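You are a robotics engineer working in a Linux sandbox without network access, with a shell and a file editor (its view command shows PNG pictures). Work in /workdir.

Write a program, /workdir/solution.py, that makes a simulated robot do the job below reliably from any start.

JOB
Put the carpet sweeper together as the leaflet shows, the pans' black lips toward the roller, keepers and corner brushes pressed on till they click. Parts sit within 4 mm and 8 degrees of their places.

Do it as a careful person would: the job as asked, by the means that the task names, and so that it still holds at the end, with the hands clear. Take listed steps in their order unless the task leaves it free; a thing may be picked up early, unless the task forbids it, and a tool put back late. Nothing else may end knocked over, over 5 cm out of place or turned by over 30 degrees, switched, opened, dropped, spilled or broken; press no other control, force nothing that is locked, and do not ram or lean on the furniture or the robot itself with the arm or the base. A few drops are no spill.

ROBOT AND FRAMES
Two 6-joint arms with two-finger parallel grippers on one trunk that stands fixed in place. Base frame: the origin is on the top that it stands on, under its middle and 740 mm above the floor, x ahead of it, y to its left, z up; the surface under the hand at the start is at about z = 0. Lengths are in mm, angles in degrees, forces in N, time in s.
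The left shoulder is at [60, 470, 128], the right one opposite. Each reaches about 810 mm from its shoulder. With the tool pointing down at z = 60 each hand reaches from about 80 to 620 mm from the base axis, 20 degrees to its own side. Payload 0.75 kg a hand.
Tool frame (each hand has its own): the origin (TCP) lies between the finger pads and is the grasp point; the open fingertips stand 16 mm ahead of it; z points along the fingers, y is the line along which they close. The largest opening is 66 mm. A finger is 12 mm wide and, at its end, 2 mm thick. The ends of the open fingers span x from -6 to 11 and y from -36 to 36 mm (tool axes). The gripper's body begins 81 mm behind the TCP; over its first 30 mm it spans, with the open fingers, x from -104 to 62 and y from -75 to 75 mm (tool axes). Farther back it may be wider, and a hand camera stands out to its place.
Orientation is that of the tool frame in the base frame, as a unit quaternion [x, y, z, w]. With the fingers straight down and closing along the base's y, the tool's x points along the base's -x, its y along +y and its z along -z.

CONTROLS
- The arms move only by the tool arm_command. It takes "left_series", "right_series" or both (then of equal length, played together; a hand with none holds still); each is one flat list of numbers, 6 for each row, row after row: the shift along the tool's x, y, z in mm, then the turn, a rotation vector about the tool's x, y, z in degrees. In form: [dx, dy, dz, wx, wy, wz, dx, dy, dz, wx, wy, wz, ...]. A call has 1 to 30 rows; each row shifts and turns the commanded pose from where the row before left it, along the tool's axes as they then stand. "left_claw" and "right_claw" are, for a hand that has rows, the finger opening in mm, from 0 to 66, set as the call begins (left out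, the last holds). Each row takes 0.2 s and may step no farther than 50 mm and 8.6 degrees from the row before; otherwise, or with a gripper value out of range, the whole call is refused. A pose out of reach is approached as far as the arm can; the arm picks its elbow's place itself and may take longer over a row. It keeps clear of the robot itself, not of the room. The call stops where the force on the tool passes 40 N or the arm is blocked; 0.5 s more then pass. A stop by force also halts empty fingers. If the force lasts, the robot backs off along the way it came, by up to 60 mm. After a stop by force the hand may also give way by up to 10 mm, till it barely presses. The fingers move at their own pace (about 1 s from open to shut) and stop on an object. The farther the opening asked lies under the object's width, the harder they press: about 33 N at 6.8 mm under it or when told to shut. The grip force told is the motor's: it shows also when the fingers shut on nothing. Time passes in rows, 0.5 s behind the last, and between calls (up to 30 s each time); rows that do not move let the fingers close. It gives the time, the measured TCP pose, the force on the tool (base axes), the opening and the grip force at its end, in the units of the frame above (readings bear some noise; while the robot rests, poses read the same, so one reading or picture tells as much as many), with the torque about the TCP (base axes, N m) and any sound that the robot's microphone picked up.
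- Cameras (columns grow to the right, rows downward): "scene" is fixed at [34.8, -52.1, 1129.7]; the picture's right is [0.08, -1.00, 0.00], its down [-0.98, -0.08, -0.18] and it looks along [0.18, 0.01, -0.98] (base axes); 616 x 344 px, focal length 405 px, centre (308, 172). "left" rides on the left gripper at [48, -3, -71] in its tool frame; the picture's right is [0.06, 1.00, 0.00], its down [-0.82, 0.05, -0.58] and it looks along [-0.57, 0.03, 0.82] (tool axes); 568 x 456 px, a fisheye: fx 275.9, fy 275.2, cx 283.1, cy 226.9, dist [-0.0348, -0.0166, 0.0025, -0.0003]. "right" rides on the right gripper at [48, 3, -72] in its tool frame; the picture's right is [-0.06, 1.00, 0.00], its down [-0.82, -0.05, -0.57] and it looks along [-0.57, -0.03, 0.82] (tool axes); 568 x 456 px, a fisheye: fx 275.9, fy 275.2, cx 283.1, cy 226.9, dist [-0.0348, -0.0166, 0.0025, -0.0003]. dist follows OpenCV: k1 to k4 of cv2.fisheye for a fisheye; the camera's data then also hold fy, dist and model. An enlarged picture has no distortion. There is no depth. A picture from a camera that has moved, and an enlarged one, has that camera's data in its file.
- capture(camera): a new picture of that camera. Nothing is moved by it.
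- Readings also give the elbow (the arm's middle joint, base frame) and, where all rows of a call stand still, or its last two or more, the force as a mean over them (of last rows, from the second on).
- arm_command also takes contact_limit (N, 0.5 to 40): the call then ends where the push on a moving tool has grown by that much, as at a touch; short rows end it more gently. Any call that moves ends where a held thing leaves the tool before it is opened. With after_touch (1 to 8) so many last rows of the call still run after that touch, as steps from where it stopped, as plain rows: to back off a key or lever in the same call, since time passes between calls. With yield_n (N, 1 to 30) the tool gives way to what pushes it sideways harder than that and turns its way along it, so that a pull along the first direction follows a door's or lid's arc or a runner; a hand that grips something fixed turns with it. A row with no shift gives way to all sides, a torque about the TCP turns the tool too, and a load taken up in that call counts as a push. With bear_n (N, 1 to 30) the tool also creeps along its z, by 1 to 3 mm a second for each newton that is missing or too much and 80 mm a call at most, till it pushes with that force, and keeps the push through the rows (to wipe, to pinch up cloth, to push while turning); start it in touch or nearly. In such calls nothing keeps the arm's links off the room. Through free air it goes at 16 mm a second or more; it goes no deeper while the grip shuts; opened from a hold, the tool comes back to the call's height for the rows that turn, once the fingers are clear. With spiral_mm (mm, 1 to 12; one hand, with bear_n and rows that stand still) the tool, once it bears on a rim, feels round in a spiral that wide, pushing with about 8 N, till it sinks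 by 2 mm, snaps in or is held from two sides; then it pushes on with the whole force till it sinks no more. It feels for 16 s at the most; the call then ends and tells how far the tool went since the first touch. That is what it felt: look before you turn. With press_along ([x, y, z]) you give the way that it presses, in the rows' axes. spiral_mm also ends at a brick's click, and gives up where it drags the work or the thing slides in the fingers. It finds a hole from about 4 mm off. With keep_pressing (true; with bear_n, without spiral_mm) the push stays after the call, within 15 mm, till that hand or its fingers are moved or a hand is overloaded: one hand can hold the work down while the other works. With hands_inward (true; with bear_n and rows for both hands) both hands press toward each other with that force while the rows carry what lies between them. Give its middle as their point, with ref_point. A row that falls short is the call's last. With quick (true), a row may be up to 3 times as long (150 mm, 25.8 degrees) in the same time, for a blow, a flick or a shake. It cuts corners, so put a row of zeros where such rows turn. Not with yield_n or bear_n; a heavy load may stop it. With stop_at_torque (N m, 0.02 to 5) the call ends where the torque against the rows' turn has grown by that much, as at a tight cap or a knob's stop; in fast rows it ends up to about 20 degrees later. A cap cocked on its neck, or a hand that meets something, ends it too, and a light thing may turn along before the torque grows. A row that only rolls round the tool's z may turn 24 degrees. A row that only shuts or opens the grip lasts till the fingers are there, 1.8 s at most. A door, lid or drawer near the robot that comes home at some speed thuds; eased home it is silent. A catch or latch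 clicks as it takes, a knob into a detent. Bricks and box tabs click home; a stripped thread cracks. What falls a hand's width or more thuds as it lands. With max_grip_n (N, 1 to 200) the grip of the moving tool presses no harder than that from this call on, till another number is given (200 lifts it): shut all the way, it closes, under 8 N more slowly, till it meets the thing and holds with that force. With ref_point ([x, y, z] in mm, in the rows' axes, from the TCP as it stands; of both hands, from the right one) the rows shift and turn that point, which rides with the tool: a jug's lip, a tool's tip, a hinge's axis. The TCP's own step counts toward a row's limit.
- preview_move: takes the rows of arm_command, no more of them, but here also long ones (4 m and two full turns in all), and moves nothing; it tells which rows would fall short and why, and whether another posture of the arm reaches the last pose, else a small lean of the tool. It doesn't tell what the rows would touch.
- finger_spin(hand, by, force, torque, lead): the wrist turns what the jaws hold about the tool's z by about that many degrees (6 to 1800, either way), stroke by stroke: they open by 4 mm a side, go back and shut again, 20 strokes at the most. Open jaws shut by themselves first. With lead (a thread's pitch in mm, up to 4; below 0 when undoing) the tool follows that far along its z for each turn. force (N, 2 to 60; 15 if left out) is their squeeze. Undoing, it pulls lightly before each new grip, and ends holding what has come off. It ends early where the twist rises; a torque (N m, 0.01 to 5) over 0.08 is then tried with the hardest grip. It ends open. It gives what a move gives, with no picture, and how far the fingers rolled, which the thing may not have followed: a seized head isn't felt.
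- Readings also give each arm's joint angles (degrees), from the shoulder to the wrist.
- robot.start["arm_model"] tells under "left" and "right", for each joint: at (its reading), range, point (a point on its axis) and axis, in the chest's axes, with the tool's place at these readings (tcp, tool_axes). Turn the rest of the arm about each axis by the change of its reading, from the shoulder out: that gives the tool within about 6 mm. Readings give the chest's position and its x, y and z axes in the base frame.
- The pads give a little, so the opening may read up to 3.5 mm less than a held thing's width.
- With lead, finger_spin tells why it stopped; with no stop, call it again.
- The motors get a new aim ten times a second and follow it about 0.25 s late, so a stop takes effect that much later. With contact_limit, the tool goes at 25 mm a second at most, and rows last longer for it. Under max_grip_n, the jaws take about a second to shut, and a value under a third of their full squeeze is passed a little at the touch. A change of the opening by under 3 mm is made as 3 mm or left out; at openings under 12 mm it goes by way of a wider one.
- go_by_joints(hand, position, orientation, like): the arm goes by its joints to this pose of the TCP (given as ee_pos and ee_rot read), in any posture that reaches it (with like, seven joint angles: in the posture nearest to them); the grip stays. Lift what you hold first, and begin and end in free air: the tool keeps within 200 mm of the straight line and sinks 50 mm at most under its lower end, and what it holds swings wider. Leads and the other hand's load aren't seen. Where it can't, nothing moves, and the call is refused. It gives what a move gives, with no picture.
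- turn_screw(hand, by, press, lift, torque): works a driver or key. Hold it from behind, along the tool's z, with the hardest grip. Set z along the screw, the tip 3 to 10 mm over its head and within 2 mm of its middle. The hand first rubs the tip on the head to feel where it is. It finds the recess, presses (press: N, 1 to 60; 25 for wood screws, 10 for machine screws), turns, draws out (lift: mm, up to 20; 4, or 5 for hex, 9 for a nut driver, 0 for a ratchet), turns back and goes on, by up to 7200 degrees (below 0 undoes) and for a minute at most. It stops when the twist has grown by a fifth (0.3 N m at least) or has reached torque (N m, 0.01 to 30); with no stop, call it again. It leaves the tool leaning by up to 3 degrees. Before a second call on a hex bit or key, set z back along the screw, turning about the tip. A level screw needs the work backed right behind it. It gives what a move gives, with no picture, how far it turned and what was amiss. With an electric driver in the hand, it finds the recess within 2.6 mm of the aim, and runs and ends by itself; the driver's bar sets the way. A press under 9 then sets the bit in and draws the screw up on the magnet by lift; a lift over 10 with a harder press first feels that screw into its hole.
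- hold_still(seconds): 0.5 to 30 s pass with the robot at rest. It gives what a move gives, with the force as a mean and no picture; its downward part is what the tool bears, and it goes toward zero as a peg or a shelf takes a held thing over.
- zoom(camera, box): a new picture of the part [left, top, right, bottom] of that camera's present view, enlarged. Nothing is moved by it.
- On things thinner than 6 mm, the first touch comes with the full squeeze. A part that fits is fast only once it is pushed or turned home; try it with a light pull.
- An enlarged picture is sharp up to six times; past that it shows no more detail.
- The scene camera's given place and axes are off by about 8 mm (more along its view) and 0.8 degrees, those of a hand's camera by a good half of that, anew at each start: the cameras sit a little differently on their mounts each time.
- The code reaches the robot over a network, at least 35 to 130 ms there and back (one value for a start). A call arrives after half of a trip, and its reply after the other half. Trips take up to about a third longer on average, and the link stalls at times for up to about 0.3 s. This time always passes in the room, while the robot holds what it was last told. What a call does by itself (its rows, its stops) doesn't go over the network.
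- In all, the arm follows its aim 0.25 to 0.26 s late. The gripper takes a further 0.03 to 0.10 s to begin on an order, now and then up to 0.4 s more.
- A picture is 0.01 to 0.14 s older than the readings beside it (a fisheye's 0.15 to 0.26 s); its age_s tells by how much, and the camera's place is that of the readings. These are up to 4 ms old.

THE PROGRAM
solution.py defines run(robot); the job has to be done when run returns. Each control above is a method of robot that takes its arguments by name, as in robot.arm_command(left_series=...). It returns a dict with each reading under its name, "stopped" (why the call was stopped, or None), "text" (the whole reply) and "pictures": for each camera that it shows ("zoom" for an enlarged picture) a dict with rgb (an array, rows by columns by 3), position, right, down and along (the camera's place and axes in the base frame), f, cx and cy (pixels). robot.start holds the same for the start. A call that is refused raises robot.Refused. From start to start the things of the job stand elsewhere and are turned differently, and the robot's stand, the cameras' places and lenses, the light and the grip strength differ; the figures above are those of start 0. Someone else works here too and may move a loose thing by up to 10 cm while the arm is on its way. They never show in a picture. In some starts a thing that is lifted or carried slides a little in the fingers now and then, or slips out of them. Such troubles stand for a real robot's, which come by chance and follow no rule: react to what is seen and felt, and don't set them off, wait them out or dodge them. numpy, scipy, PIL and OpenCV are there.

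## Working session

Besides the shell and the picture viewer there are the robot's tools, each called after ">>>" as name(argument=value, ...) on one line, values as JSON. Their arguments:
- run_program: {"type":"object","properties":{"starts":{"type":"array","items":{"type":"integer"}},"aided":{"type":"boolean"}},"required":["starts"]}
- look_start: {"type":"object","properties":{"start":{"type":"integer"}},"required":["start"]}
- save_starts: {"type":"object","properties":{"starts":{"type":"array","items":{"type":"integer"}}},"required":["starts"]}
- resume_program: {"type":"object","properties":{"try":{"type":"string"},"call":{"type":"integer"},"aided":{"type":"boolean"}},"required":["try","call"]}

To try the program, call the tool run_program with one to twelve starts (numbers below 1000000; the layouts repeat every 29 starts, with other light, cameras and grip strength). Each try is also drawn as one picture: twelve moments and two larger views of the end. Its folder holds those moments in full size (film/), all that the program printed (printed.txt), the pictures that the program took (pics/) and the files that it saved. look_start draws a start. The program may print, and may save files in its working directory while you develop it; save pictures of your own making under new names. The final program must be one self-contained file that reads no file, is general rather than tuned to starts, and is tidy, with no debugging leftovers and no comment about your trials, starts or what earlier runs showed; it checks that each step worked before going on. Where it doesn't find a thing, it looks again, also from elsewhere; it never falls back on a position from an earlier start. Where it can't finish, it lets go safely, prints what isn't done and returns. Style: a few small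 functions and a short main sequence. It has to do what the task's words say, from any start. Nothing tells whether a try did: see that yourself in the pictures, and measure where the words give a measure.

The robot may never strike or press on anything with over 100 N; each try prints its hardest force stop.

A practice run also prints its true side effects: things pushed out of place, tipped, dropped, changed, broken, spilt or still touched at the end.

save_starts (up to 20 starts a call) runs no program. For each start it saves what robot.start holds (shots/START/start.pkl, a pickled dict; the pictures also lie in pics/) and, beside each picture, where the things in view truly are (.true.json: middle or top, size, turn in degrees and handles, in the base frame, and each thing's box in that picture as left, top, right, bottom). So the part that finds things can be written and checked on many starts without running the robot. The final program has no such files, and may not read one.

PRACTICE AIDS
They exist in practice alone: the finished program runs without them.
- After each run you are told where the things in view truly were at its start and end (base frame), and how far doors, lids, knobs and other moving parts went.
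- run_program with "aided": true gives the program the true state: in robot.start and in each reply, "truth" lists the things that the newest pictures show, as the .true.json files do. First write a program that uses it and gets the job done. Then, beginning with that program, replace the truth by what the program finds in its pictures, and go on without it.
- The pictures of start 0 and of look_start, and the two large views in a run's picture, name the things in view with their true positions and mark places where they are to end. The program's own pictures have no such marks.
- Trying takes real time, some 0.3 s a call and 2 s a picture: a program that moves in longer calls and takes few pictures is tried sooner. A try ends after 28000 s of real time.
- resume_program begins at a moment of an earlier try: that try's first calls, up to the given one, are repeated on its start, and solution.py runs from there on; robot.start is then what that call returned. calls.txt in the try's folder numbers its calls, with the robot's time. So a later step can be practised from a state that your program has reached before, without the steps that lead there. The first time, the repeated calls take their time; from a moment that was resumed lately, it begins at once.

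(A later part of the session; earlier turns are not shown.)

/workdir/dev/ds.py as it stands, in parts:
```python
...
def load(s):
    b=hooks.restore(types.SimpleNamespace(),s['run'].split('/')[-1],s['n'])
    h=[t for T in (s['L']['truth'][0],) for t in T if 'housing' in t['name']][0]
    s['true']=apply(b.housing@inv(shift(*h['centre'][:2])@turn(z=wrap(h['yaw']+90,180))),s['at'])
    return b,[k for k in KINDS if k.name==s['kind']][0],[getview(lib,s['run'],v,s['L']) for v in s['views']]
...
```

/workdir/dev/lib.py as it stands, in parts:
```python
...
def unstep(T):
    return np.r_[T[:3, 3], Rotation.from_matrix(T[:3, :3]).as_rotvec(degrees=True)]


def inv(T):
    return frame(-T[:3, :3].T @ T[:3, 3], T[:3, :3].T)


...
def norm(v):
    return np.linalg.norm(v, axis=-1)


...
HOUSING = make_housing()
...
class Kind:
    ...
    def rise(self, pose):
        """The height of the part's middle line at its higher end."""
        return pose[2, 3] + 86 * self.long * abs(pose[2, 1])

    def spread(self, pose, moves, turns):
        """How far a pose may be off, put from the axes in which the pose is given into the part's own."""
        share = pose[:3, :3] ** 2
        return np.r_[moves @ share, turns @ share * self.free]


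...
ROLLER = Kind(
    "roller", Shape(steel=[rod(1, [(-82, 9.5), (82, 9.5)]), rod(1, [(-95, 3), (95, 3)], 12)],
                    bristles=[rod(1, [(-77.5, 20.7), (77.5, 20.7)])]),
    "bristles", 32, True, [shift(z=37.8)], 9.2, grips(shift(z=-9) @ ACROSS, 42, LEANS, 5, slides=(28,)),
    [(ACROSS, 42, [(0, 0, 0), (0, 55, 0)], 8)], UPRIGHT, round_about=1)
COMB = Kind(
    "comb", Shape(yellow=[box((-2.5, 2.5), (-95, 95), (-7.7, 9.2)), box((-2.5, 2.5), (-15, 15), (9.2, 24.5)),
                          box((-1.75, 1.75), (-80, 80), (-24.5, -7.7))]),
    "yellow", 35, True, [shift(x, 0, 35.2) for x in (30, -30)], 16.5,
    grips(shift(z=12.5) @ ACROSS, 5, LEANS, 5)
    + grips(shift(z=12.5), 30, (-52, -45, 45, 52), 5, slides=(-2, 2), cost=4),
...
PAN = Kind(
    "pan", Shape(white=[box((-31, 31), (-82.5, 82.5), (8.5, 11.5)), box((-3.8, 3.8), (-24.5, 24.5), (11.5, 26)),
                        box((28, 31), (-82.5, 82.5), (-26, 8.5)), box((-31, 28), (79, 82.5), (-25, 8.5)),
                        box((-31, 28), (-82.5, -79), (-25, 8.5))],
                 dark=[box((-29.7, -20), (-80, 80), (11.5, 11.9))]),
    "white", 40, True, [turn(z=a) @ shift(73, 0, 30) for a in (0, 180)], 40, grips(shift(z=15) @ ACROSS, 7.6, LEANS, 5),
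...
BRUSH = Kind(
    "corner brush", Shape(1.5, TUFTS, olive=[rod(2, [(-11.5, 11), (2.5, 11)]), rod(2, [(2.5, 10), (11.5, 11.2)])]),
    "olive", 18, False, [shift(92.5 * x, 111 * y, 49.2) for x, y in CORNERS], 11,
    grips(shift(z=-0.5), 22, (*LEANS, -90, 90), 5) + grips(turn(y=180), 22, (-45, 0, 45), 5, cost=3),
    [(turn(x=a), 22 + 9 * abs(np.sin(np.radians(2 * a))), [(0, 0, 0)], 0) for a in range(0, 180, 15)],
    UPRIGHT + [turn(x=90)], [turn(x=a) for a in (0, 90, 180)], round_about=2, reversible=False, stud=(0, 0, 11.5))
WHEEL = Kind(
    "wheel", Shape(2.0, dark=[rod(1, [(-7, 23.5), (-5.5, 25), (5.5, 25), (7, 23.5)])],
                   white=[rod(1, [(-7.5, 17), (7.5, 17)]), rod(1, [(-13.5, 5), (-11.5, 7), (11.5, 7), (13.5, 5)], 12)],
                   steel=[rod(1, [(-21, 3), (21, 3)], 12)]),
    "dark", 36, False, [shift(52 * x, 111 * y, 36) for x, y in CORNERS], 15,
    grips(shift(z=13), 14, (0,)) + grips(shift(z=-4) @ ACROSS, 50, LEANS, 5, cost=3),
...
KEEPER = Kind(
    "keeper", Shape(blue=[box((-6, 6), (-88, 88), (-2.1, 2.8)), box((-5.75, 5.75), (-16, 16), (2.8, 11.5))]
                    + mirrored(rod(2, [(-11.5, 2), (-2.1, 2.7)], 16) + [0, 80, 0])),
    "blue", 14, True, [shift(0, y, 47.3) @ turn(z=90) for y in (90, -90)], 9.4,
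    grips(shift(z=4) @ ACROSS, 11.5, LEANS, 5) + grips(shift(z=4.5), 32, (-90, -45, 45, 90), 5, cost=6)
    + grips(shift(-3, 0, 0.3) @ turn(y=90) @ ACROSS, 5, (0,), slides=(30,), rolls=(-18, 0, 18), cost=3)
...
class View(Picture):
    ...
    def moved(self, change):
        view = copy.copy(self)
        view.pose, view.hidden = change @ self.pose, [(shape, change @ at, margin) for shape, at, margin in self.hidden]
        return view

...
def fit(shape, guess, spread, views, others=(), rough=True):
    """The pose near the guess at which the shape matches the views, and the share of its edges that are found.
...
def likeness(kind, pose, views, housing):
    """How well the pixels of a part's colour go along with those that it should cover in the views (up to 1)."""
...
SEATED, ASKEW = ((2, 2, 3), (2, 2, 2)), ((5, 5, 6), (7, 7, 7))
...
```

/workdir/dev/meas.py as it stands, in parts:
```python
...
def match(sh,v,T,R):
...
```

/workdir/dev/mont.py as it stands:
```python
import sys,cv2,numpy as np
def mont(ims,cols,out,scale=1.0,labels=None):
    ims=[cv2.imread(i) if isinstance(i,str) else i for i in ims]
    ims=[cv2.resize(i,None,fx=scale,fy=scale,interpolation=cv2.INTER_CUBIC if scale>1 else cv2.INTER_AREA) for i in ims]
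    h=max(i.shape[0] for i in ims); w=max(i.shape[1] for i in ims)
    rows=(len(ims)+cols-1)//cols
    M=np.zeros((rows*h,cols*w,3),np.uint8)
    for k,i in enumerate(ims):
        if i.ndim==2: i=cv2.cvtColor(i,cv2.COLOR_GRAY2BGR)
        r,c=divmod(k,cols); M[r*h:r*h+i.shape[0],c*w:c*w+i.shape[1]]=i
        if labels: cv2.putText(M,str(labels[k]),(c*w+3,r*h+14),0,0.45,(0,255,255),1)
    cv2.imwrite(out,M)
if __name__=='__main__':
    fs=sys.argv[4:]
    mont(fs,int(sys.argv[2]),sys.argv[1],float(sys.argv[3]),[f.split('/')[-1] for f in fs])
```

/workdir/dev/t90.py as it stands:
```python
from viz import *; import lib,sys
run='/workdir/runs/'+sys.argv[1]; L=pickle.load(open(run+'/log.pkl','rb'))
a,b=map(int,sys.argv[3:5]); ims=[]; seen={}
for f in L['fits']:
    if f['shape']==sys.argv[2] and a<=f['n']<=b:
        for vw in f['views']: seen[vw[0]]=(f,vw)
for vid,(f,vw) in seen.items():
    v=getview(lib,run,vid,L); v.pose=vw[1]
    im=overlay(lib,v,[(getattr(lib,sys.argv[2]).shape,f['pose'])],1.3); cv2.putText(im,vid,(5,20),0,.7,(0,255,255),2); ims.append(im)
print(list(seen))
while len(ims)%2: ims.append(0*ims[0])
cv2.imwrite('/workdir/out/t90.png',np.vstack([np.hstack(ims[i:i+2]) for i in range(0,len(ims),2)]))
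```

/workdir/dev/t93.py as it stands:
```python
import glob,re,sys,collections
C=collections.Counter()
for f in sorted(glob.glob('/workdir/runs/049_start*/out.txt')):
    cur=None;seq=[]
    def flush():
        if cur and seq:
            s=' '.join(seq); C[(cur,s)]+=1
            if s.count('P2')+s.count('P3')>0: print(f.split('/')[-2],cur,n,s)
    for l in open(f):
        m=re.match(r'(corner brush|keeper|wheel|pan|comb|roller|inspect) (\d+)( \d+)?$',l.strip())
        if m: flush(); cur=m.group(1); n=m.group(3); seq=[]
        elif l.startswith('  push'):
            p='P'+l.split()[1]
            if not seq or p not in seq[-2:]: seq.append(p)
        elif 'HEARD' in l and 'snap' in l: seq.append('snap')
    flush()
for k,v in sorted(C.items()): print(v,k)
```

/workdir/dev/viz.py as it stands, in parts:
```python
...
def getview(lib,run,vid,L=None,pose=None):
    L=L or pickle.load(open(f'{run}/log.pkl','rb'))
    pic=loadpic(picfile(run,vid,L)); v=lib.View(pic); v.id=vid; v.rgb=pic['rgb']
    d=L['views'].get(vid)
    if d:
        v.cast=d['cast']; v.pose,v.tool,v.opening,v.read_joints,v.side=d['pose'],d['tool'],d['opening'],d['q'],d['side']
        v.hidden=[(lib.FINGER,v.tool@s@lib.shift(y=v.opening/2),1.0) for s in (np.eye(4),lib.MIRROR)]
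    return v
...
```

View /workdir/out/t95.png

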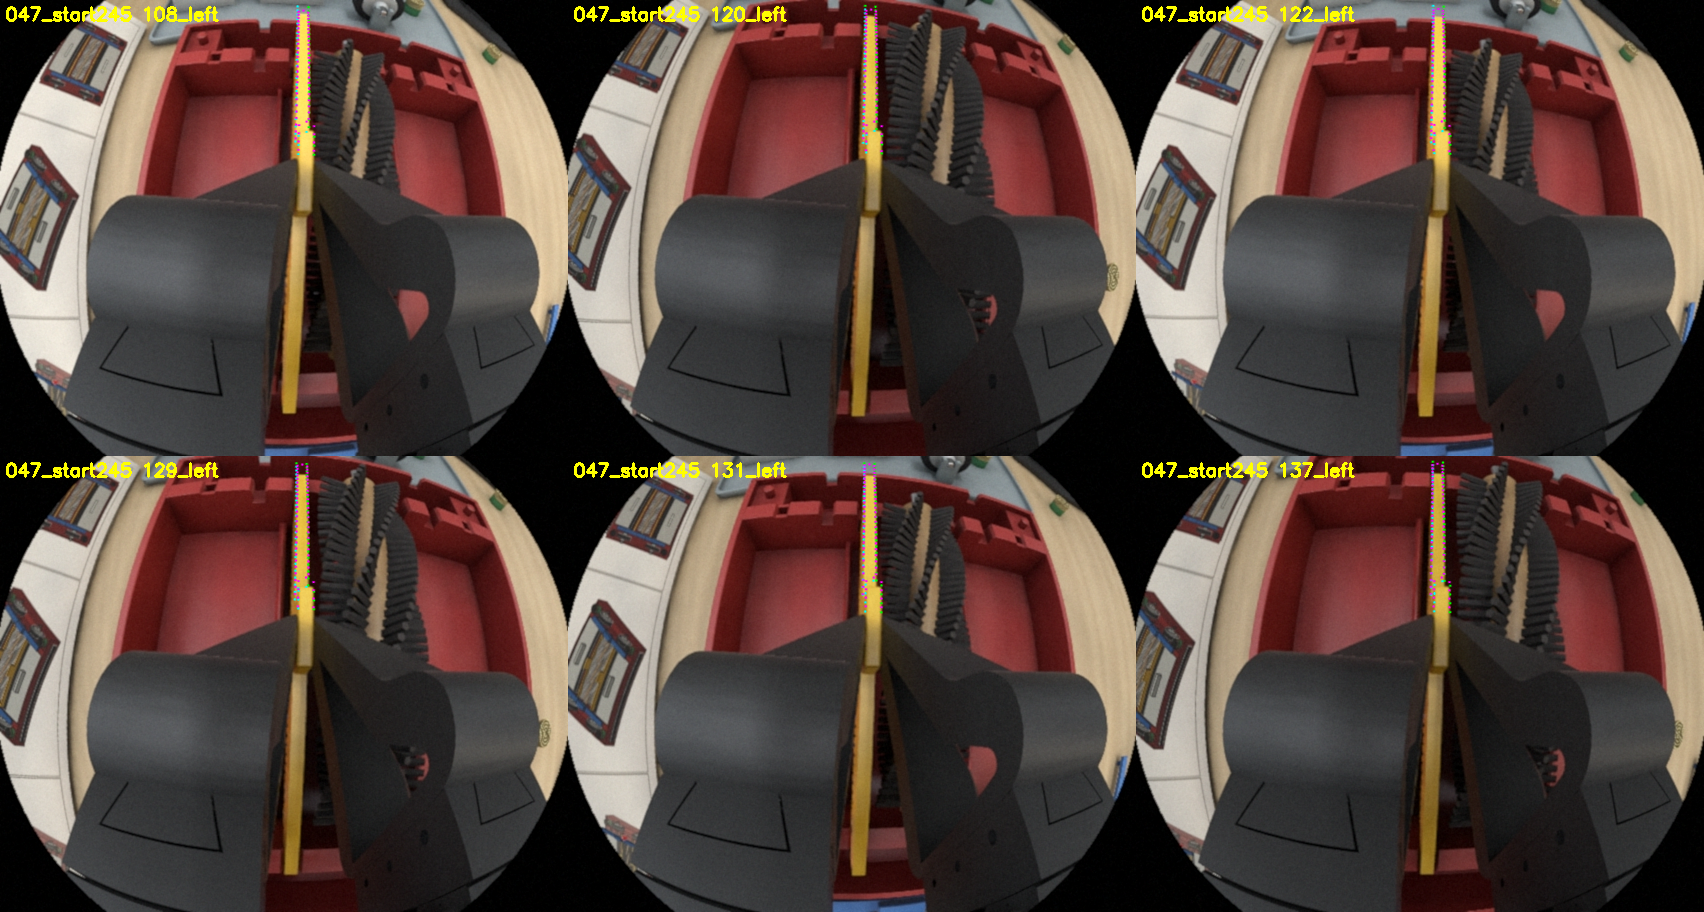

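>>> run_program(starts=[313,314,315,318,319,320])

```text
start 313: the program ran to its end; ended at 1080 s after 624 calls; force stops 0; side effects: none; picture: runs/050_start313/film.png
truly, at the start (base frame, mm): carpet sweeper housing middle [352.0, 45.0, 24.0], turned -98.0 degrees; brush roller middle [468.0, 350.0, 29.0], turned -90.0 degrees; sweeper comb middle [403.0, 350.0, 31.0], turned -90.0 degrees; dust pan middle [475.0, -260.0, 30.0], turned -90.0 degrees; sweeper wheel middle [309.0, -164.0, 31.0], turned -90.0 degrees; sweeper wheel middle [309.0, -228.0, 31.0], turned -90.0 degrees; sweeper comb middle [358.0, 350.0, 31.0], turned -90.0 degrees; dust pan middle [388.0, -260.0, 30.0], turned -90.0 degrees; sweeper wheel middle [309.0, -292.0, 31.0], turned -90.0 degrees; sweeper wheel middle [309.0, -356.0, 31.0], turned -90.0 degrees; axle keeper middle [303.0, 350.0, 18.0], turned 0.0 degrees; corner brush middle [125.0, -197.0, 12.0], turned -82.0 degrees; corner brush middle [76.0, -73.0, 12.0], turned 10.0 degrees; axle keeper middle [123.0, 214.0, 12.0], turned 28.0 degrees; corner brush middle [240.0, -337.0, 16.0], turned -179.0 degrees; corner brush middle [204.0, -441.0, 12.0], turned -109.0 degrees
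truly, at the end (base frame, mm): carpet sweeper housing middle [352.0, 45.0, 24.0], turned -98.0 degrees; brush roller middle [352.0, 46.0, 38.0], turned 82.0 degrees; sweeper comb middle [382.0, 40.0, 35.0], turned -98.0 degrees; dust pan middle [280.0, 56.0, 31.0], turned 82.0 degrees; sweeper wheel middle [285.0, -58.0, 36.0], turned -98.0 degrees; sweeper wheel middle [388.0, -72.0, 36.0], turned 82.0 degrees; sweeper comb middle [322.0, 48.0, 35.0], turned -98.0 degrees; dust pan middle [424.0, 36.0, 31.0], turned -97.0 degrees; sweeper wheel middle [418.0, 147.0, 36.0], turned 83.0 degrees; sweeper wheel middle [316.0, 162.0, 36.0], turned 82.0 degrees; axle keeper middle [364.0, 134.0, 48.0], turned -98.0 degrees; corner brush middle [245.0, -52.0, 50.0], turned 131.0 degrees; corner brush middle [459.0, 142.0, 50.0], turned 92.0 degrees; axle keeper middle [340.0, -44.0, 48.0], turned -98.0 degrees; corner brush middle [428.0, -78.0, 50.0], turned 49.0 degrees; corner brush middle [276.0, 168.0, 50.0], turned 141.0 degrees
The sweeper is put together.
 624 calls

start 314: the program ran to its end; ended at 1072 s after 643 calls; force stops 0; side effects: none; picture: runs/050_start314/film.png
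truly, at the start (base frame, mm): carpet sweeper housing middle [320.0, -113.0, 24.0], turned -89.0 degrees; brush roller middle [468.0, 200.0, 29.0], turned -90.0 degrees; sweeper comb middle [403.0, 200.0, 31.0], turned -90.0 degrees; dust pan middle [450.0, -397.0, 30.0], turned -89.0 degrees; sweeper wheel middle [282.0, -304.0, 31.0], turned -89.0 degrees; sweeper wheel middle [283.0, -368.0, 31.0], turned -89.0 degrees; sweeper comb middle [358.0, 200.0, 31.0], turned -90.0 degrees; dust pan middle [540.0, -464.0, 26.0], turned 93.0 degrees; sweeper wheel middle [284.0, -432.0, 31.0], turned -89.0 degrees; sweeper wheel middle [285.0, -496.0, 31.0], turned -89.0 degrees; axle keeper middle [303.0, 200.0, 18.0], turned 0.0 degrees; corner brush middle [481.0, -122.0, 12.0], turned 18.0 degrees; corner brush middle [304.0, -636.0, 12.0], turned -169.0 degrees; axle keeper middle [193.0, 189.0, 14.0], turned 29.0 degrees; corner brush middle [450.0, -514.0, 16.0], turned -10.0 degrees; corner brush middle [157.0, -582.0, 12.0], turned -124.0 degrees
truly, at the end (base frame, mm): carpet sweeper housing middle [320.0, -113.0, 24.0], turned -89.0 degrees; brush roller middle [321.0, -111.0, 38.0], turned -89.0 degrees; sweeper comb middle [291.0, -114.0, 35.0], turned 91.0 degrees; dust pan middle [248.0, -115.0, 31.0], turned 91.0 degrees; sweeper wheel middle [370.0, -2.0, 36.0], turned 91.0 degrees; sweeper wheel middle [374.0, -223.0, 36.0], turned 91.0 degrees; sweeper comb middle [351.0, -114.0, 35.0], turned 91.0 degrees; dust pan middle [394.0, -113.0, 31.0], turned -89.0 degrees; sweeper wheel middle [271.0, -224.0, 36.0], turned 91.0 degrees; sweeper wheel middle [267.0, -2.0, 36.0], turned 91.0 degrees; axle keeper middle [319.0, -23.0, 48.0], turned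 91.0 degrees; corner brush middle [411.0, -1.0, 50.0], turned 90.0 degrees; corner brush middle [226.0, -4.0, 50.0], turned -78.0 degrees; axle keeper middle [322.0, -203.0, 48.0], turned -89.0 degrees; corner brush middle [415.0, -223.0, 50.0], turned -39.0 degrees; corner brush middle [230.0, -226.0, 50.0], turned 178.0 degrees
The sweeper is put together.
 643 calls

start 315: the program ran to its end; ended at 1142 s after 636 calls; force stops 0; side effects: none; picture: runs/050_start315/film.png
truly, at the start (base frame, mm): carpet sweeper housing middle [291.0, 46.0, 24.0], turned -92.0 degrees; brush roller middle [418.0, 350.0, 29.0], turned -90.0 degrees; sweeper comb middle [353.0, 350.0, 31.0], turned -90.0 degrees; dust pan middle [425.0, -260.0, 30.0], turned -90.0 degrees; sweeper wheel middle [259.0, -164.0, 31.0], turned -90.0 degrees; sweeper wheel middle [259.0, -228.0, 31.0], turned -90.0 degrees; sweeper comb middle [308.0, 350.0, 31.0], turned -90.0 degrees; dust pan middle [338.0, -260.0, 30.0], turned -90.0 degrees; sweeper wheel middle [259.0, -292.0, 31.0], turned -90.0 degrees; sweeper wheel middle [259.0, -356.0, 31.0], turned -90.0 degrees; axle keeper middle [119.0, 126.0, 12.0], turned 173.0 degrees; corner brush middle [140.0, -41.0, 12.0], turned 153.0 degrees; corner brush middle [440.0, 44.0, 12.0], turned 15.0 degrees; axle keeper middle [249.0, 450.0, 15.0], turned 161.0 degrees; corner brush middle [27.0, -226.0, 12.0], turned -136.0 degrees; corner brush middle [321.0, -424.0, 12.0], turned -156.0 degrees
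truly, at the end (base frame, mm): carpet sweeper housing middle [291.0, 47.0, 24.0], turned -92.0 degrees; brush roller middle [291.0, 49.0, 38.0], turned 87.0 degrees; sweeper comb middle [321.0, 45.0, 35.0], turned 88.0 degrees; dust pan middle [220.0, 49.0, 31.0], turned 87.0 degrees; sweeper wheel middle [235.0, -61.0, 36.0], turned -92.0 degrees; sweeper wheel middle [339.0, -66.0, 36.0], turned -92.0 degrees; sweeper comb middle [262.0, 49.0, 35.0], turned 88.0 degrees; dust pan middle [362.0, 43.0, 31.0], turned -92.0 degrees; sweeper wheel middle [348.0, 155.0, 36.0], turned 88.0 degrees; sweeper wheel middle [244.0, 159.0, 36.0], turned 88.0 degrees; axle keeper middle [295.0, 137.0, 48.0], turned 88.0 degrees; corner brush middle [203.0, 162.0, 50.0], turned 94.0 degrees; corner brush middle [388.0, 154.0, 50.0], turned -121.0 degrees; axle keeper middle [287.0, -43.0, 48.0], turned 87.0 degrees; corner brush middle [379.0, -68.0, 50.0], turned -19.0 degrees; corner brush middle [194.0, -60.0, 50.0], turned -38.0 degrees
pan: the pan is not between the fingers
corner brush: the corner brush is not where it was
The sweeper is put together.
 636 calls

start 318: the program ran to its end; ended at 1175 s after 652 calls; force stops 0; side effects: none; picture: runs/050_start318/film.png
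truly, at the start (base frame, mm): carpet sweeper housing middle [335.0, 48.0, 24.0], turned -94.0 degrees; brush roller middle [467.0, 350.0, 29.0], turned -90.0 degrees; sweeper comb middle [403.0, 350.0, 31.0], turned -90.0 degrees; dust pan middle [475.0, -260.0, 30.0], turned -90.0 degrees; sweeper wheel middle [309.0, -164.0, 31.0], turned -90.0 degrees; sweeper wheel middle [309.0, -228.0, 31.0], turned -90.0 degrees; sweeper comb middle [358.0, 350.0, 31.0], turned -90.0 degrees; dust pan middle [388.0, -260.0, 30.0], turned -90.0 degrees; sweeper wheel middle [309.0, -292.0, 31.0], turned -90.0 degrees; sweeper wheel middle [309.0, -356.0, 31.0], turned -90.0 degrees; axle keeper middle [170.0, 351.0, 6.0], turned 175.0 degrees; corner brush middle [241.0, -193.0, 16.0], turned -33.0 degrees; corner brush middle [102.0, -135.0, 12.0], turned -127.0 degrees; axle keeper middle [251.0, 350.0, 18.0], turned 0.0 degrees; corner brush middle [344.0, -455.0, 12.0], turned -148.0 degrees; corner brush middle [603.0, -236.0, 12.0], turned 123.0 degrees
truly, at the end (base frame, mm): carpet sweeper housing middle [335.0, 48.0, 24.0], turned -94.0 degrees; brush roller middle [335.0, 47.0, 38.0], turned -94.0 degrees; sweeper comb middle [364.0, 45.0, 35.0], turned -94.0 degrees; dust pan middle [408.0, 44.0, 31.0], turned -94.0 degrees; sweeper wheel middle [275.0, -59.0, 36.0], turned 86.0 degrees; sweeper wheel middle [379.0, -66.0, 36.0], turned -94.0 degrees; sweeper comb middle [305.0, 49.0, 35.0], turned -94.0 degrees; dust pan middle [263.0, 51.0, 31.0], turned 86.0 degrees; sweeper wheel middle [394.0, 154.0, 36.0], turned -93.0 degrees; sweeper wheel middle [290.0, 161.0, 36.0], turned -93.0 degrees; axle keeper middle [329.0, -42.0, 48.0], turned 86.0 degrees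; corner brush middle [435.0, 152.0, 50.0], turned 127.0 degrees; corner brush middle [420.0, -69.0, 50.0], turned -164.0 degrees; axle keeper middle [341.0, 138.0, 48.0], turned 86.0 degrees; corner brush middle [235.0, -57.0, 50.0], turned 27.0 degrees; corner brush middle [250.0, 165.0, 50.0], turned 117.0 degrees
The sweeper is put together.
 652 calls

start 319: the program ran to its end; ended at 1240 s after 713 calls; force stops 0; side effects: none; picture: runs/050_start319/film.png
truly, at the start (base frame, mm): carpet sweeper housing middle [347.0, -9.0, 24.0], turned -92.0 degrees; brush roller middle [468.0, 300.0, 29.0], turned -90.0 degrees; sweeper comb middle [403.0, 300.0, 31.0], turned -90.0 degrees; dust pan middle [475.0, -310.0, 30.0], turned -90.0 degrees; sweeper wheel middle [309.0, -214.0, 31.0], turned -90.0 degrees; sweeper wheel middle [309.0, -278.0, 31.0], turned -90.0 degrees; sweeper comb middle [358.0, 300.0, 31.0], turned -90.0 degrees; dust pan middle [388.0, -310.0, 30.0], turned -90.0 degrees; sweeper wheel middle [309.0, -342.0, 31.0], turned -90.0 degrees; sweeper wheel middle [309.0, -406.0, 31.0], turned -90.0 degrees; axle keeper middle [107.0, 170.0, 12.0], turned 7.0 degrees; corner brush middle [119.0, -230.0, 12.0], turned -152.0 degrees; corner brush middle [218.0, -426.0, 16.0], turned -1.0 degrees; axle keeper middle [232.0, 343.0, 15.0], turned 82.0 degrees; corner brush middle [461.0, -194.0, 16.0], turned 106.0 degrees; corner brush middle [86.0, -348.0, 12.0], turned 110.0 degrees
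truly, at the end (base frame, mm): carpet sweeper housing middle [347.0, -9.0, 24.0], turned -92.0 degrees; brush roller middle [347.0, -7.0, 38.0], turned 88.0 degrees; sweeper comb middle [377.0, -9.0, 35.0], turned 88.0 degrees; dust pan middle [421.0, -11.0, 31.0], turned -91.0 degrees; sweeper wheel middle [292.0, -120.0, 36.0], turned -92.0 degrees; sweeper wheel middle [396.0, -121.0, 36.0], turned 89.0 degrees; sweeper comb middle [317.0, -10.0, 35.0], turned -91.0 degrees; dust pan middle [275.0, -9.0, 31.0], turned 88.0 degrees; sweeper wheel middle [298.0, 103.0, 36.0], turned 89.0 degrees; sweeper wheel middle [402.0, 100.0, 36.0], turned -91.0 degrees; axle keeper middle [349.0, 81.0, 48.0], turned -92.0 degrees; corner brush middle [442.0, 99.0, 50.0], turned -170.0 degrees; corner brush middle [252.0, -118.0, 50.0], turned -1.0 degrees; axle keeper middle [345.0, -99.0, 48.0], turned -92.0 degrees; corner brush middle [437.0, -123.0, 50.0], turned 167.0 degrees; corner brush middle [257.0, 104.0, 50.0], turned -109.0 degrees
roller: the roller does not lie well in its place
roller: the roller does not lie well in its place
corner brush: the corner brush is not between the fingers
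corner brush: out of reach
The sweeper is put together.
 713 calls

start 320: the program ran to its end; ended at 1057 s after 639 calls; force stops 0; side effects: none; picture: runs/050_start320/film.png
truly, at the start (base frame, mm): carpet sweeper housing middle [341.0, 15.0, 24.0], turned -89.0 degrees; brush roller middle [460.0, 320.0, 29.0], turned -93.0 degrees; sweeper comb middle [396.0, 324.0, 31.0], turned -93.0 degrees; dust pan middle [475.0, -310.0, 30.0], turned -90.0 degrees; sweeper wheel middle [309.0, -214.0, 31.0], turned -90.0 degrees; sweeper wheel middle [309.0, -278.0, 31.0], turned -90.0 degrees; sweeper comb middle [351.0, 326.0, 31.0], turned -93.0 degrees; dust pan middle [388.0, -310.0, 30.0], turned -90.0 degrees; sweeper wheel middle [309.0, -342.0, 31.0], turned -90.0 degrees; sweeper wheel middle [309.0, -406.0, 31.0], turned -90.0 degrees; axle keeper middle [549.0, 315.0, 14.0], turned -152.0 degrees; corner brush middle [192.0, -102.0, 12.0], turned 31.0 degrees; corner brush middle [171.0, -287.0, 12.0], turned 175.0 degrees; axle keeper middle [109.0, -34.0, 12.0], turned 8.0 degrees; corner brush middle [118.0, -192.0, 12.0], turned -124.0 degrees; corner brush middle [225.0, -214.0, 16.0], turned -71.0 degrees
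truly, at the end (base frame, mm): carpet sweeper housing middle [340.0, 14.0, 24.0], turned -90.0 degrees; brush roller middle [340.0, 16.0, 38.0], turned 91.0 degrees; sweeper comb middle [311.0, 13.0, 35.0], turned 90.0 degrees; dust pan middle [412.0, 14.0, 31.0], turned -89.0 degrees; sweeper wheel middle [289.0, -96.0, 36.0], turned -89.0 degrees; sweeper wheel middle [393.0, -96.0, 36.0], turned 91.0 degrees; sweeper comb middle [371.0, 15.0, 35.0], turned 91.0 degrees; dust pan middle [268.0, 13.0, 31.0], turned 90.0 degrees; sweeper wheel middle [287.0, 125.0, 36.0], turned -89.0 degrees; sweeper wheel middle [391.0, 125.0, 36.0], turned 91.0 degrees; axle keeper middle [340.0, 104.0, 48.0], turned -90.0 degrees; corner brush middle [432.0, 126.0, 50.0], turned -29.0 degrees; corner brush middle [247.0, 125.0, 50.0], turned -10.0 degrees; axle keeper middle [341.0, -76.0, 48.0], turned -90.0 degrees; corner brush middle [249.0, -97.0, 50.0], turned -93.0 degrees; corner brush middle [434.0, -96.0, 50.0], turned 158.0 degrees
The sweeper is put together.
 639 calls
```

```bash
cd /workdir/runs; sed -i 's/049/050/' ../dev/t93.py; python ../dev/t93.py | tail -12; sed -n '/^roller 0 75/,/^comb 0/p' 050_start319/out.txt | grep -v held | cut -c1-130; grep -B22 -A22 "out of reach" 050_start319/out.txt | cut -c1-130
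```

```text
050_start320 corner brush  353 P21 snap P26
050_start320 keeper  524 P14 snap P21
050_start320 keeper  587 P14 snap P21
6 ('corner brush', 'P14')
1 ('corner brush', 'P14 P21 snap P26')
17 ('corner brush', 'P14 snap P21')
1 ('corner brush', 'P21 snap P26')
5 ('corner brush', 'snap P21')
3 ('keeper', 'P14')
9 ('keeper', 'P14 snap P21')
1 ('keeper', 'P21 snap P26')
2 ('keeper', 'snap P21')
  part 0.96 0.72 [ 0.   0.   0.   0.2 -0.1 -0. ]
  housing 0.93 [ 1.3  0.4  0.8  0.1 -0.2 -0.1]
  hover [ 0.1  0.4 13.3  0.2 -0.3 -0.1]
  down [ 0.1 -1.   5.1 -0.4 -0.  -0.1] [0.9, 1.7, 3.8]
  push 14 [ 0.1  0.1 -5.3  0.2] [-0.1, 1.6, 5.7]
  push 14 [ 0.   0.2 -5.1  0.2] [-0.1, 1.3, -1.1]
  held 20.3
  part 0.9 0.74 [ 0.1  0.1  0.  -0.   0.  -0. ]
  housing 0.84 [-0.7 -0.6 -0.7 -0.1  0.2  0.1]
  seat [ 0.5 -0.   0.2 -0.5 -0.3 -0.1]
  housing 0.89 [-0.2 -0.1 -0.8 -0.3  0.3 -0.1]
  part 0.97 0.78 [-0.2 -0.  -2.3 -0.3  0.3 -0. ]
  left corner brush 2 [ 0.4 -0.4 -2.3 -0.6 -0.3 -0.1]
  tips [1.2 1.8 4.7 0.4] [0.0, -0.7, 5.1] [ 0.  0. -1.]
  HEARD snap
  push 21 [ 0.1  0.2 -1.3 -0. ] [0.8, -1.4, 21.0]
  push 21 [-0.   0.1 -1.3 -0. ] [0.0, 0.8, 4.1]
corner brush 3 404
 plan right 21 22 cost 1.5 1.5 0.0 to [258. 109.  50.   0.   0.  -0.]
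  way up 4.1 -1.6
  part 0.94 0.89 [-1.6 -5.5 -5.   0.   0.2  0. ]
  part 0.97 0.83 [-0.4 -0.7 -2.7 -0.   0.1  0. ]
corner brush: out of reach; trying again
corner brush 3 416
 examine corner brush [  93. -347.    8.] 0.77 [  95. -346.   14.    0.   -2.  146.] 426
  way up 6.5 -6.4
corner brush 3 426
 plan right 8 22 cost 1.4 1.7 0.0 to [258. 109.  50.   0.   0.  -0.]
  way up 4.1 -1.8
  part 0.94 0.91 [-0.8  1.1 -4.   0.3  0.1 -0. ]
  part 0.95 0.9 [-0.   0.  -1.2  0.2 -0.   0. ]
  part 0.96 0.82 [ 0.4  0.1  0.8  0.   0.  -0. ]
  grip 20.8 25.8 [ 0.1  0.3  0.6 -0.3 -0.1 -0. ]
  held 20.8
  part 0.98 0.73 [ 0.  -0.1 -0.3  0.1 -0.  -0. ]
  housing 0.9 [ 2.6  0.2  0.4  0.1 -0.2 -0.1]
  held 20.8
  part 0.98 0.73 [ 0. -0. -0.  0. -0.  0.]
  housing 0.93 [-0.4 -0.6  0.1 -0.1 -0.  -0.1]
  hover [-0.  -0.3 14.7 -0.2  0.2 -0.1]
  down [-0.1 -0.4  0.3 -0.3  0.2  0.1] [1.4, 1.0, 1.3]
  push 14 [ 0.2 -0.3 -0.4 -0.2] [1.3, 4.3, 8.9]
  push 14 [ 0.  -0.1 -0.5 -0.2] [0.9, 2.4, 2.8]
  held 20.8
  part 0.98 0.73 [ 0.  -0.   0.1  0.   0.   0. ]
```

```bash
cd /workdir/runs; sed -n '/^leaflet/,/^comb 0/p' 050_start319/out.txt | grep -v -E "held|spot" | cut -c1-130 | head -90; python - <<'E'
import pickle,numpy as np
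L=pickle.load(open('/workdir/runs/050_start319/log.pkl','rb'))
for n,name,k,r in L['calls']:
    if 405<=n<=413: print(n,name,k,r.get('right_ee_pos'),r.get('right_joint angles'),r.get('text','')[:200] if 'out of' in r.get('text','') else '')
E
```

```text
leaflet 1.0 [536.   5.  -0.]
roller 0 74
 plan left 4 42 cost 0.6 0.7 0.0 to [350.  -3.  38.   0.  -0.  -0.]
  part 0.84 0.61 [-0.6  0.1 -1.   0.  -0.   0.4]
  part 0.82 0.55 [-0.1 -0.2  0.2  0.1  0.   0.3]
  part 0.69 0.58 [-1.2 -0.3  0.4  0.1 -0.   0.4]
  grip 40.6 26.2 [-0.2 -0.1 -0.7 -0.1 -0.3 -0.2]
  part 0.7 0.69 [-0.   0.2  0.   0.4 -0.   0.1]
  housing 0.94 [ 1.2  0.3 -0.3  0.  -0.2  0. ]
  part 0.65 0.64 [ 0.2 -0.2 -0.1  0.5 -0.   0.5]
  housing 0.93 [ 0.2 -0.3  0.1  0.  -0.   0.1]
  hover [-0.4 -0.9 10.8  0.3  0.3 -0.2]
  down [-0.7  0.8  3.2  0.7  0.4 -0.1] [1.5, -0.6, 4.5]
  part 0.64 0.61 [-0.1 -0.1  0.1  0.1  0.   0.2]
  part 0.69 0.66 [-0.   0.2  4.7 -2.9 -0.  -0.9]
  housing 0.94 [-0.2  0.2  0.4 -0.   0.1 -0. ]
  seat [-0.9  1.   2.9  0.8  0.5  0.2]
  housing 0.89 [-0.6  0.4  0.1  0.1  0.  -0.1]
  part 0.82 0.66 [ 1.3 -2.4  1.4 -1.3  0.  -0.9]
  left roller 0 [ 0.2  1.   4.1  0.5 -0.5 -0.6]
  housing 0.87 [ 0.8 -0.5 -0.7 -0.2  0.3  0.1]
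  housing 0.89 [-1.2 -1.3  0.5 -0.  -0.2 -0.1]
  part 0.83 0.71 [ 0.2  1.7 -0.4 -0.9 -0.  -0.3]
  left roller 0 [ 0.3  0.9  3.9  1.6 -0.6 -0.9]
roller: the roller does not lie well in its place; trying again
roller 0 107
 plan right 4 42 cost 0.7 0.6 0.0 to [350.  -4.  38.  -0.  -0.  -0.]
  part 0.85 0.64 [ 0.1  0.1 -0.8 -0.3 -0.   1.3]
  part 0.84 0.53 [-0.6 -0.3 -0.7 -0.1  0.   0.9]
  part 0.78 0.56 [-0.2  0.6  0.5  0.1  0.  -1. ]
  grip 40.8 26.5 [ 0.2  0.4 -0.  -0.7 -0.   0.1]
  part 0.76 0.58 [-0.1  0.6 -0.  -0.1  0.   0.1]
  housing 0.94 [ 0.   0.3 -1.5 -0.2  0.2  0.1]
  part 0.76 0.58 [-0.   0.1 -0.   0.1  0.  -0. ]
  housing 0.95 [ 0.3  0.9  1.4  0.2 -0.  -0. ]
  hover [ 0.   0.2 11.3 -0.1  0.2  0.1]
  down [-0.5 -1.2  2.9 -0.5  0.3  0. ] [0.5, -0.1, 6.5]
  part 0.76 0.56 [ 0.   0.1 -0.1  0.3 -0.   0. ]
  housing 0.92 [ 0.4 -0.2  0.4  0.  -0.  -0. ]
  seat [-0.  -1.3  2.4 -0.1  0.3  0.1]
  housing 0.89 [-0.2  0.2 -0.6  0.1 -0.   0. ]
  part 0.83 0.61 [-0.   2.   1.4  1.8  0.   0.8]
  left roller 0 [ 0.3 -0.9  4.4 -1.7 -0.2  0.9]
  housing 0.9 [ 0.3  0.5  0.  -0.  -0.1  0. ]
  housing 0.86 [ 1.2 -1.   0.  -0.2  0.2  0.1]
  part 0.87 0.71 [-1.7 -1.1 -0.4 -0.1  0.   0. ]
  left roller 0 [ 0.4  0.6  3.9 -1.5 -0.3  0.8]
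roller: the roller does not lie well in its place; trying again
roller 0 140
 plan right 7 42 cost 1.0 1.0 0.0 to [352.  -3.  38.  -0.   0.  -0.]
  part 0.85 0.61 [ 1.4  1.3  2.5 -0.  -0.  -2.2]
  part 0.74 0.5 [ 0.4  0.6 -0.2  0.  -0.  -0. ]
  part 0.66 0.42 [-0.   0.1  0.  -0.  -0.   0.1]
  grip 41.1 25.6 [-0.1  0.2  0.4 -0.4 -0.3  0.2]
  part 0.7 0.38 [0.1 0.2 0.  0.2 0.  0.1]
  housing 0.94 [-0.6  0.4 -0.   0.2 -0.4 -0. ]
  part 0.64 0.4 [-0.  -0.  -0.1 -0.1 -0.  -0.2]
  part 0.81 0.39 [-0.1 -4.  -2.7 -4.4 -0.   0.3]
  housing 0.93 [ 0.  -0.   0.2 -0.1 -0.  -0. ]
  hover [-0.   0.4 11.3  0.6  0.1  0.1]
  down [-0.2 -2.4  4.5  0.   0.2 -0.1] [1.6, 0.1, 7.0]
  part 0.71 0.35 [-0.  -0.1 -0.  -0.2  0.  -0.1]
  housing 0.91 [-0.1 -0.2 -0.   0.   0.1 -0.1]
  seat [-0.3 -2.8  4.4 -0.2  0.3 -0.1]
  housing 0.91 [-0.1  0.5 -0.4  0.  -0.   0.2]
  part 0.9 0.58 [-0.1  2.8 -0.8  1.2 -0.   0.8]
  left roller 0 [ 0.6 -0.4  4.  -1.  -0.3  0.6]
  housing 0.88 [-0.3  0.4 -0.  -0.   0.2 -0. ]
  housing 0.89 [ 1.  -1.1  0.2 -0.3  0.1  0.1]
  part 0.95 0.76 [-1.  -1.4 -4.2 -1.3  0.  -0.1]
  left roller 0 [ 0.8  1.4 -0.3  0.6 -0.6  0.4]
comb 0 165
405 arm_command {'right_claw': 66.0} [134.1, -317.0, 127.0] [58.9, -9.4, 0.0, 126.9, 4.6, 94.9, 13.7] 
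406 capture {'camera': 'right'} None None 
407 arm_command {'right_claw': 34.0} [121.3, -331.2, 68.8] [59.6, -5.5, 0.0, 136.2, 5.1, 81.9, 13.0] 
408 capture {'camera': 'right'} None None 
409 arm_command {'contact_limit': 22} [105.1, -348.4, 30.0] [60.6, -2.6, 0.0, 143.6, 6.1, 71.7, 12.0] time: 721.2
left_ee_pos: [307.5, 467.0, 239.8]
left_ee_rot: [-0.004, 1.0, 0.004, 0.011]
left_force: [0.3, -0.5, -0.9]
left_torque: [-0.01, -0.02, 0.02]
left_opening: 0.0
left_grasp_force: 20.8
left_jo
410 go_by_joints {'hand': 'right', 'position': [105.1, -348.4, 30.0], 'orientation': [-0.367, 0.886, -0.131, -0.252]} [105.0, -348.6, 29.6] [60.6, -2.5, 0.0, 143.6, 6.2, 71.7, 12.0] 
411 arm_command {'left_claw': 12.0} [104.9, -348.7, 29.5] [60.6, -2.5, 0.0, 143.6, 6.2, 71.7, 12.0] 
412 arm_command {} [104.8, -348.8, 29.5] [60.6, -2.5, 0.0, 143.6, 6.2, 71.6, 12.0] 
413 arm_command {'left_claw': 66.0} [105.1, -349.1, 29.3] [60.6, -2.5, 0.0, 143.6, 6.2, 71.6, 12.0] 
```

```bash
cd /workdir/dev; cat > t98.py <<'E'
from viz import *; import lib,sys,glob
from lib import *
K={'ROLLER':ROLLER,'COMB':COMB,'PAN':PAN,'WHEEL':WHEEL,'BRUSH':BRUSH,'KEEPER':KEEPER}
for run in sorted(glob.glob('/workdir/runs/0[45]*_start*')):
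    if not os.path.exists(run+'/log.pkl') or run.split('/')[-1]<'041': continue
    L=pickle.load(open(run+'/log.pkl','rb')); H=None; seen=set()
    for f in L['fits']:
        if f['shape']=='HOUSING': H=f['pose']
        if f['shape'] in K and len(f['views'])==2 and f['n']>80 and (f['n'],f['shape'],tuple(f['guess'][:3,3].round())) not in seen:
            seen.add((f['n'],f['shape'],tuple(f['guess'][:3,3].round()))); kind=K[f['shape']]
            def err(P):
                return min(((unstep(inv(H@s)@P@t),H@s@inv(t)) for s in kind.seats for t in kind.turns),key=lambda e:norm(e[0]))
            e,S=err(f['pose']); rise=kind.rise(inv(H)@f['pose'])-kind.seats[0][2,3]
            if norm(e[:3])<15 and norm(e[3:]*kind.free)<15 and rise>4:
                vs=[]
                for vw in f['views']:
                    v=getview(lib,run,vw[0],L); vs.append(v.moved(vw[1]@inv(v.pose)))
                s='%s %d %s was %.2f %s rise %.1f'%(run.split('/')[-1],f['n'],f['shape'],f['share'],e[:4].round(1),rise)
                for g,rough in ((f['guess'],0),(f['guess'],1),(S,0)):
                    P,sh=fit(kind.shape,g,kind.spread(g,*SEATED),vs,[(HOUSING,H,.3)],rough)
                    s+=' | %.2f %.2f r%.1f'%(sh,likeness(kind,P,vs,H),kind.rise(inv(H)@P)-kind.seats[0][2,3])
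                print(s)
E
export OMP_NUM_THREADS=1 OPENBLAS_NUM_THREADS=1; python t98.py | head -50
```

```text
041_start174 103 ROLLER was 0.88 [-0.  -2.8  3.5 -1.7] rise 6.1 | 0.87 0.73 r6.2 | 0.93 0.80 r0.4 | 0.95 0.82 r-0.3
041_start186 162 COMB was 0.89 [ 0.7 -5.3  7.8 -5.2] rise 15.6 | 0.89 0.79 r15.6 | 0.89 0.80 r15.5 | 0.60 0.59 r6.8
041_start211 152 COMB was 0.88 [ 0.6 -4.9  7.6 -5.4] rise 15.7 | 0.87 0.78 r15.7 | 0.89 0.78 r15.7 | 0.56 0.50 r3.3
050_start313 615 PAN was 0.75 [-1.3  0.3  3.   1. ] rise 4.4 | 0.70 0.84 r4.4 | 0.70 0.84 r4.4 | 0.70 0.83 r4.3
050_start319 107 ROLLER was 0.83 [0.3 0.9 3.9 1.6] rise 6.3 | 0.83 0.71 r6.1 | 0.93 0.82 r-0.2 | 0.93 0.82 r-0.5
050_start319 140 ROLLER was 0.87 [ 0.4  0.6  3.9 -1.5] rise 6.1 | 0.90 0.74 r2.7 | 0.96 0.76 r2.0 | 0.94 0.79 r0.0
050_start320 630 PAN was 0.83 [-2.2  0.5  4.6  0.6] rise 5.5 | 0.75 0.80 r5.4 | 0.75 0.79 r5.4 | 0.76 0.80 r5.4
```

```bash
cd /workdir/dev; python - <<'E'
import glob,re,numpy as np,collections
np.set_printoptions(precision=1,suppress=True,linewidth=200)
D=collections.defaultdict(list)
for f in sorted(glob.glob('/workdir/runs/0[345]*/out.txt')):
    if f.split('/')[3]<'034': continue
    ph=None
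    for l in open(f):
        if m:=re.match(r'(roller|comb|pan|corner brush|wheel|keeper|inspect) (\d+)',l): ph=l.strip()
        if m:=re.match(r'  left (\D+) \d \[(.*)\]',l):
            v=np.array(m[2].split(),float); long=m[1] in('roller','comb','pan','keeper')
            D[m[1]].append((v[2]+1.5*long*abs(v[3]),f.split('/')[3],ph,v))
for k,v in D.items():
    r=np.array([x[0] for x in v]); print(k,len(r),np.percentile(r,[1,10,50,90,97]))
    for x in v:
        if 3.8<x[0]<14 and x[1][:3] not in('037','038','039','040','042','043','044','045'): print('    %.1f'%x[0],*x[1:])
E
export OMP_NUM_THREADS=1; python t90.py 050_start320 PAN 620 640
```

```text
roller 120 [-4.4 -2.2 -0.2  4.   5.9]
    4.5 034_start97 roller 0 74 [ 1.3  0.7  0.7  2.5  0.  -0.5]
    5.6 035_start105 inspect 520 [-0.5 -2.2  3.2 -1.6  0.4  0.6]
    5.7 036_start169 roller 0 75 [-0.  -2.2  2.4 -2.2  0.2 -0.3]
    4.0 041_start174 roller 0 74 [-0.1 -1.8  2.4 -1.1 -0.1  0.2]
    6.0 041_start174 roller 0 74 [-0.  -2.8  3.5 -1.7 -0.2  0.2]
    4.6 041_start183 roller 0 75 [ 0.5 -2.7  3.4  0.8 -1.6 -0.5]
    5.8 047_start248 roller 0 75 [-0.4 -0.6  2.9 -1.9 -0.5  0.1]
    3.9 050_start314 roller 0 75 [ 0.1 -1.3  3.8  0.1  1.3  0.4]
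    4.8 050_start319 roller 0 74 [ 0.2  1.   4.1  0.5 -0.5 -0.6]
    6.3 050_start319 roller 0 74 [ 0.3  0.9  3.9  1.6 -0.6 -0.9]
    7.0 050_start319 roller 0 107 [ 0.3 -0.9  4.4 -1.7 -0.2  0.9]
    6.2 050_start319 roller 0 107 [ 0.4  0.6  3.9 -1.5 -0.3  0.8]
    5.5 050_start319 roller 0 140 [ 0.6 -0.4  4.  -1.  -0.3  0.6]
comb 238 [-2.1 -1.3 -0.6  2.5  7.3]
    6.4 035_start108 comb 1 128 [ 0.5  2.   5.1  0.9 -0.1 -0. ]
    4.1 035_start112 comb 0 105 [ 0.6 -2.1  2.7 -0.9 -0.1 -0.1]
    7.4 035_start114 comb 0 100 [ 0.2 -2.8  5.6 -1.2  1.6 -0.2]
    5.7 035_start114 comb 1 181 [ 0.2  0.3  3.9  1.2 -1.1  0.1]
    4.6 036_start154 comb 1 141 [ 0.1  2.3  4.4 -0.1  0.2 -0. ]
    5.1 036_start158 comb 0 102 [ 0.3 -0.4  3.3 -1.2  0.4  0.2]
    10.4 036_start164 comb 0 104 [ 0.8 -3.9  7.7 -1.8 -0.1  0.2]
    10.5 041_start186 comb 1 130 [ 0.5 -2.3  7.1 -2.3  0.2  0.1]
    5.8 041_start193 comb 1 126 [ 0.3 -0.2  3.9  1.3  0.1 -0.1]
    10.6 041_start211 comb 1 124 [ 0.5 -3.   7.4 -2.1  0.3  0.1]
    10.8 041_start211 comb 1 152 [-0.2 -2.9  8.2 -1.7  0.9  0.2]
    5.5 046_start235 comb 1 150 [ 0.3 -0.4  4.3 -0.8  0.3 -0. ]
    5.6 046_start242 comb 1 128 [ 0.3 -1.5  5.4 -0.1  0.   0. ]
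    5.5 047_start250 comb 1 126 [ 0.5  0.4  4.9  0.4  0.1 -0.1]
    3.8 049_start314 comb 0 218 [ 0.2 -2.1  3.4 -0.3  0.8  0.2]
    5.7 050_start320 comb 0 107 [ 0.4  1.3  5.1 -0.4 -0.2  0. ]
pan 329 [-0.1  0.2  0.6  1.2  1.6]
    4.1 034_start95 inspect 628 [-1.7  4.5  3.8 -0.2  0.3 -0.1]
    4.5 050_start313 inspect 610 [-1.3  0.3  3.   1.  -0.6  0.6]
    5.5 050_start320 inspect 625 [-2.2  0.5  4.6  0.6 -0.6  0.4]
corner brush 237 [-4.4 -2.8 -1.5  0.4  1.4]
wheel 425 [-1.6 -0.8  0.2  1.5  2.1]
    4.2 041_start174 wheel 3 537 [ 0.2  1.7  4.2 -0.1  0.9  0.6]
keeper 111 [-0.3  0.6  1.5  2.7  3.8]
    5.2 034_start93 keeper 1 552 [-0.   0.8  4.5  0.5 -1.8  0.2]
    3.8 035_start105 keeper 0 534 [ 0.2 -1.7  2.8  0.7 -0.4 -0.3]
    4.2 035_start112 keeper 1 627 [ 0.1 -0.9  1.7  1.7  1.6  0. ]
    3.8 035_start114 keeper 0 523 [-0.2 -1.   1.3  1.7 -0.9 -0. ]
['628_left', '630_left', '632_left', '634_left']
```

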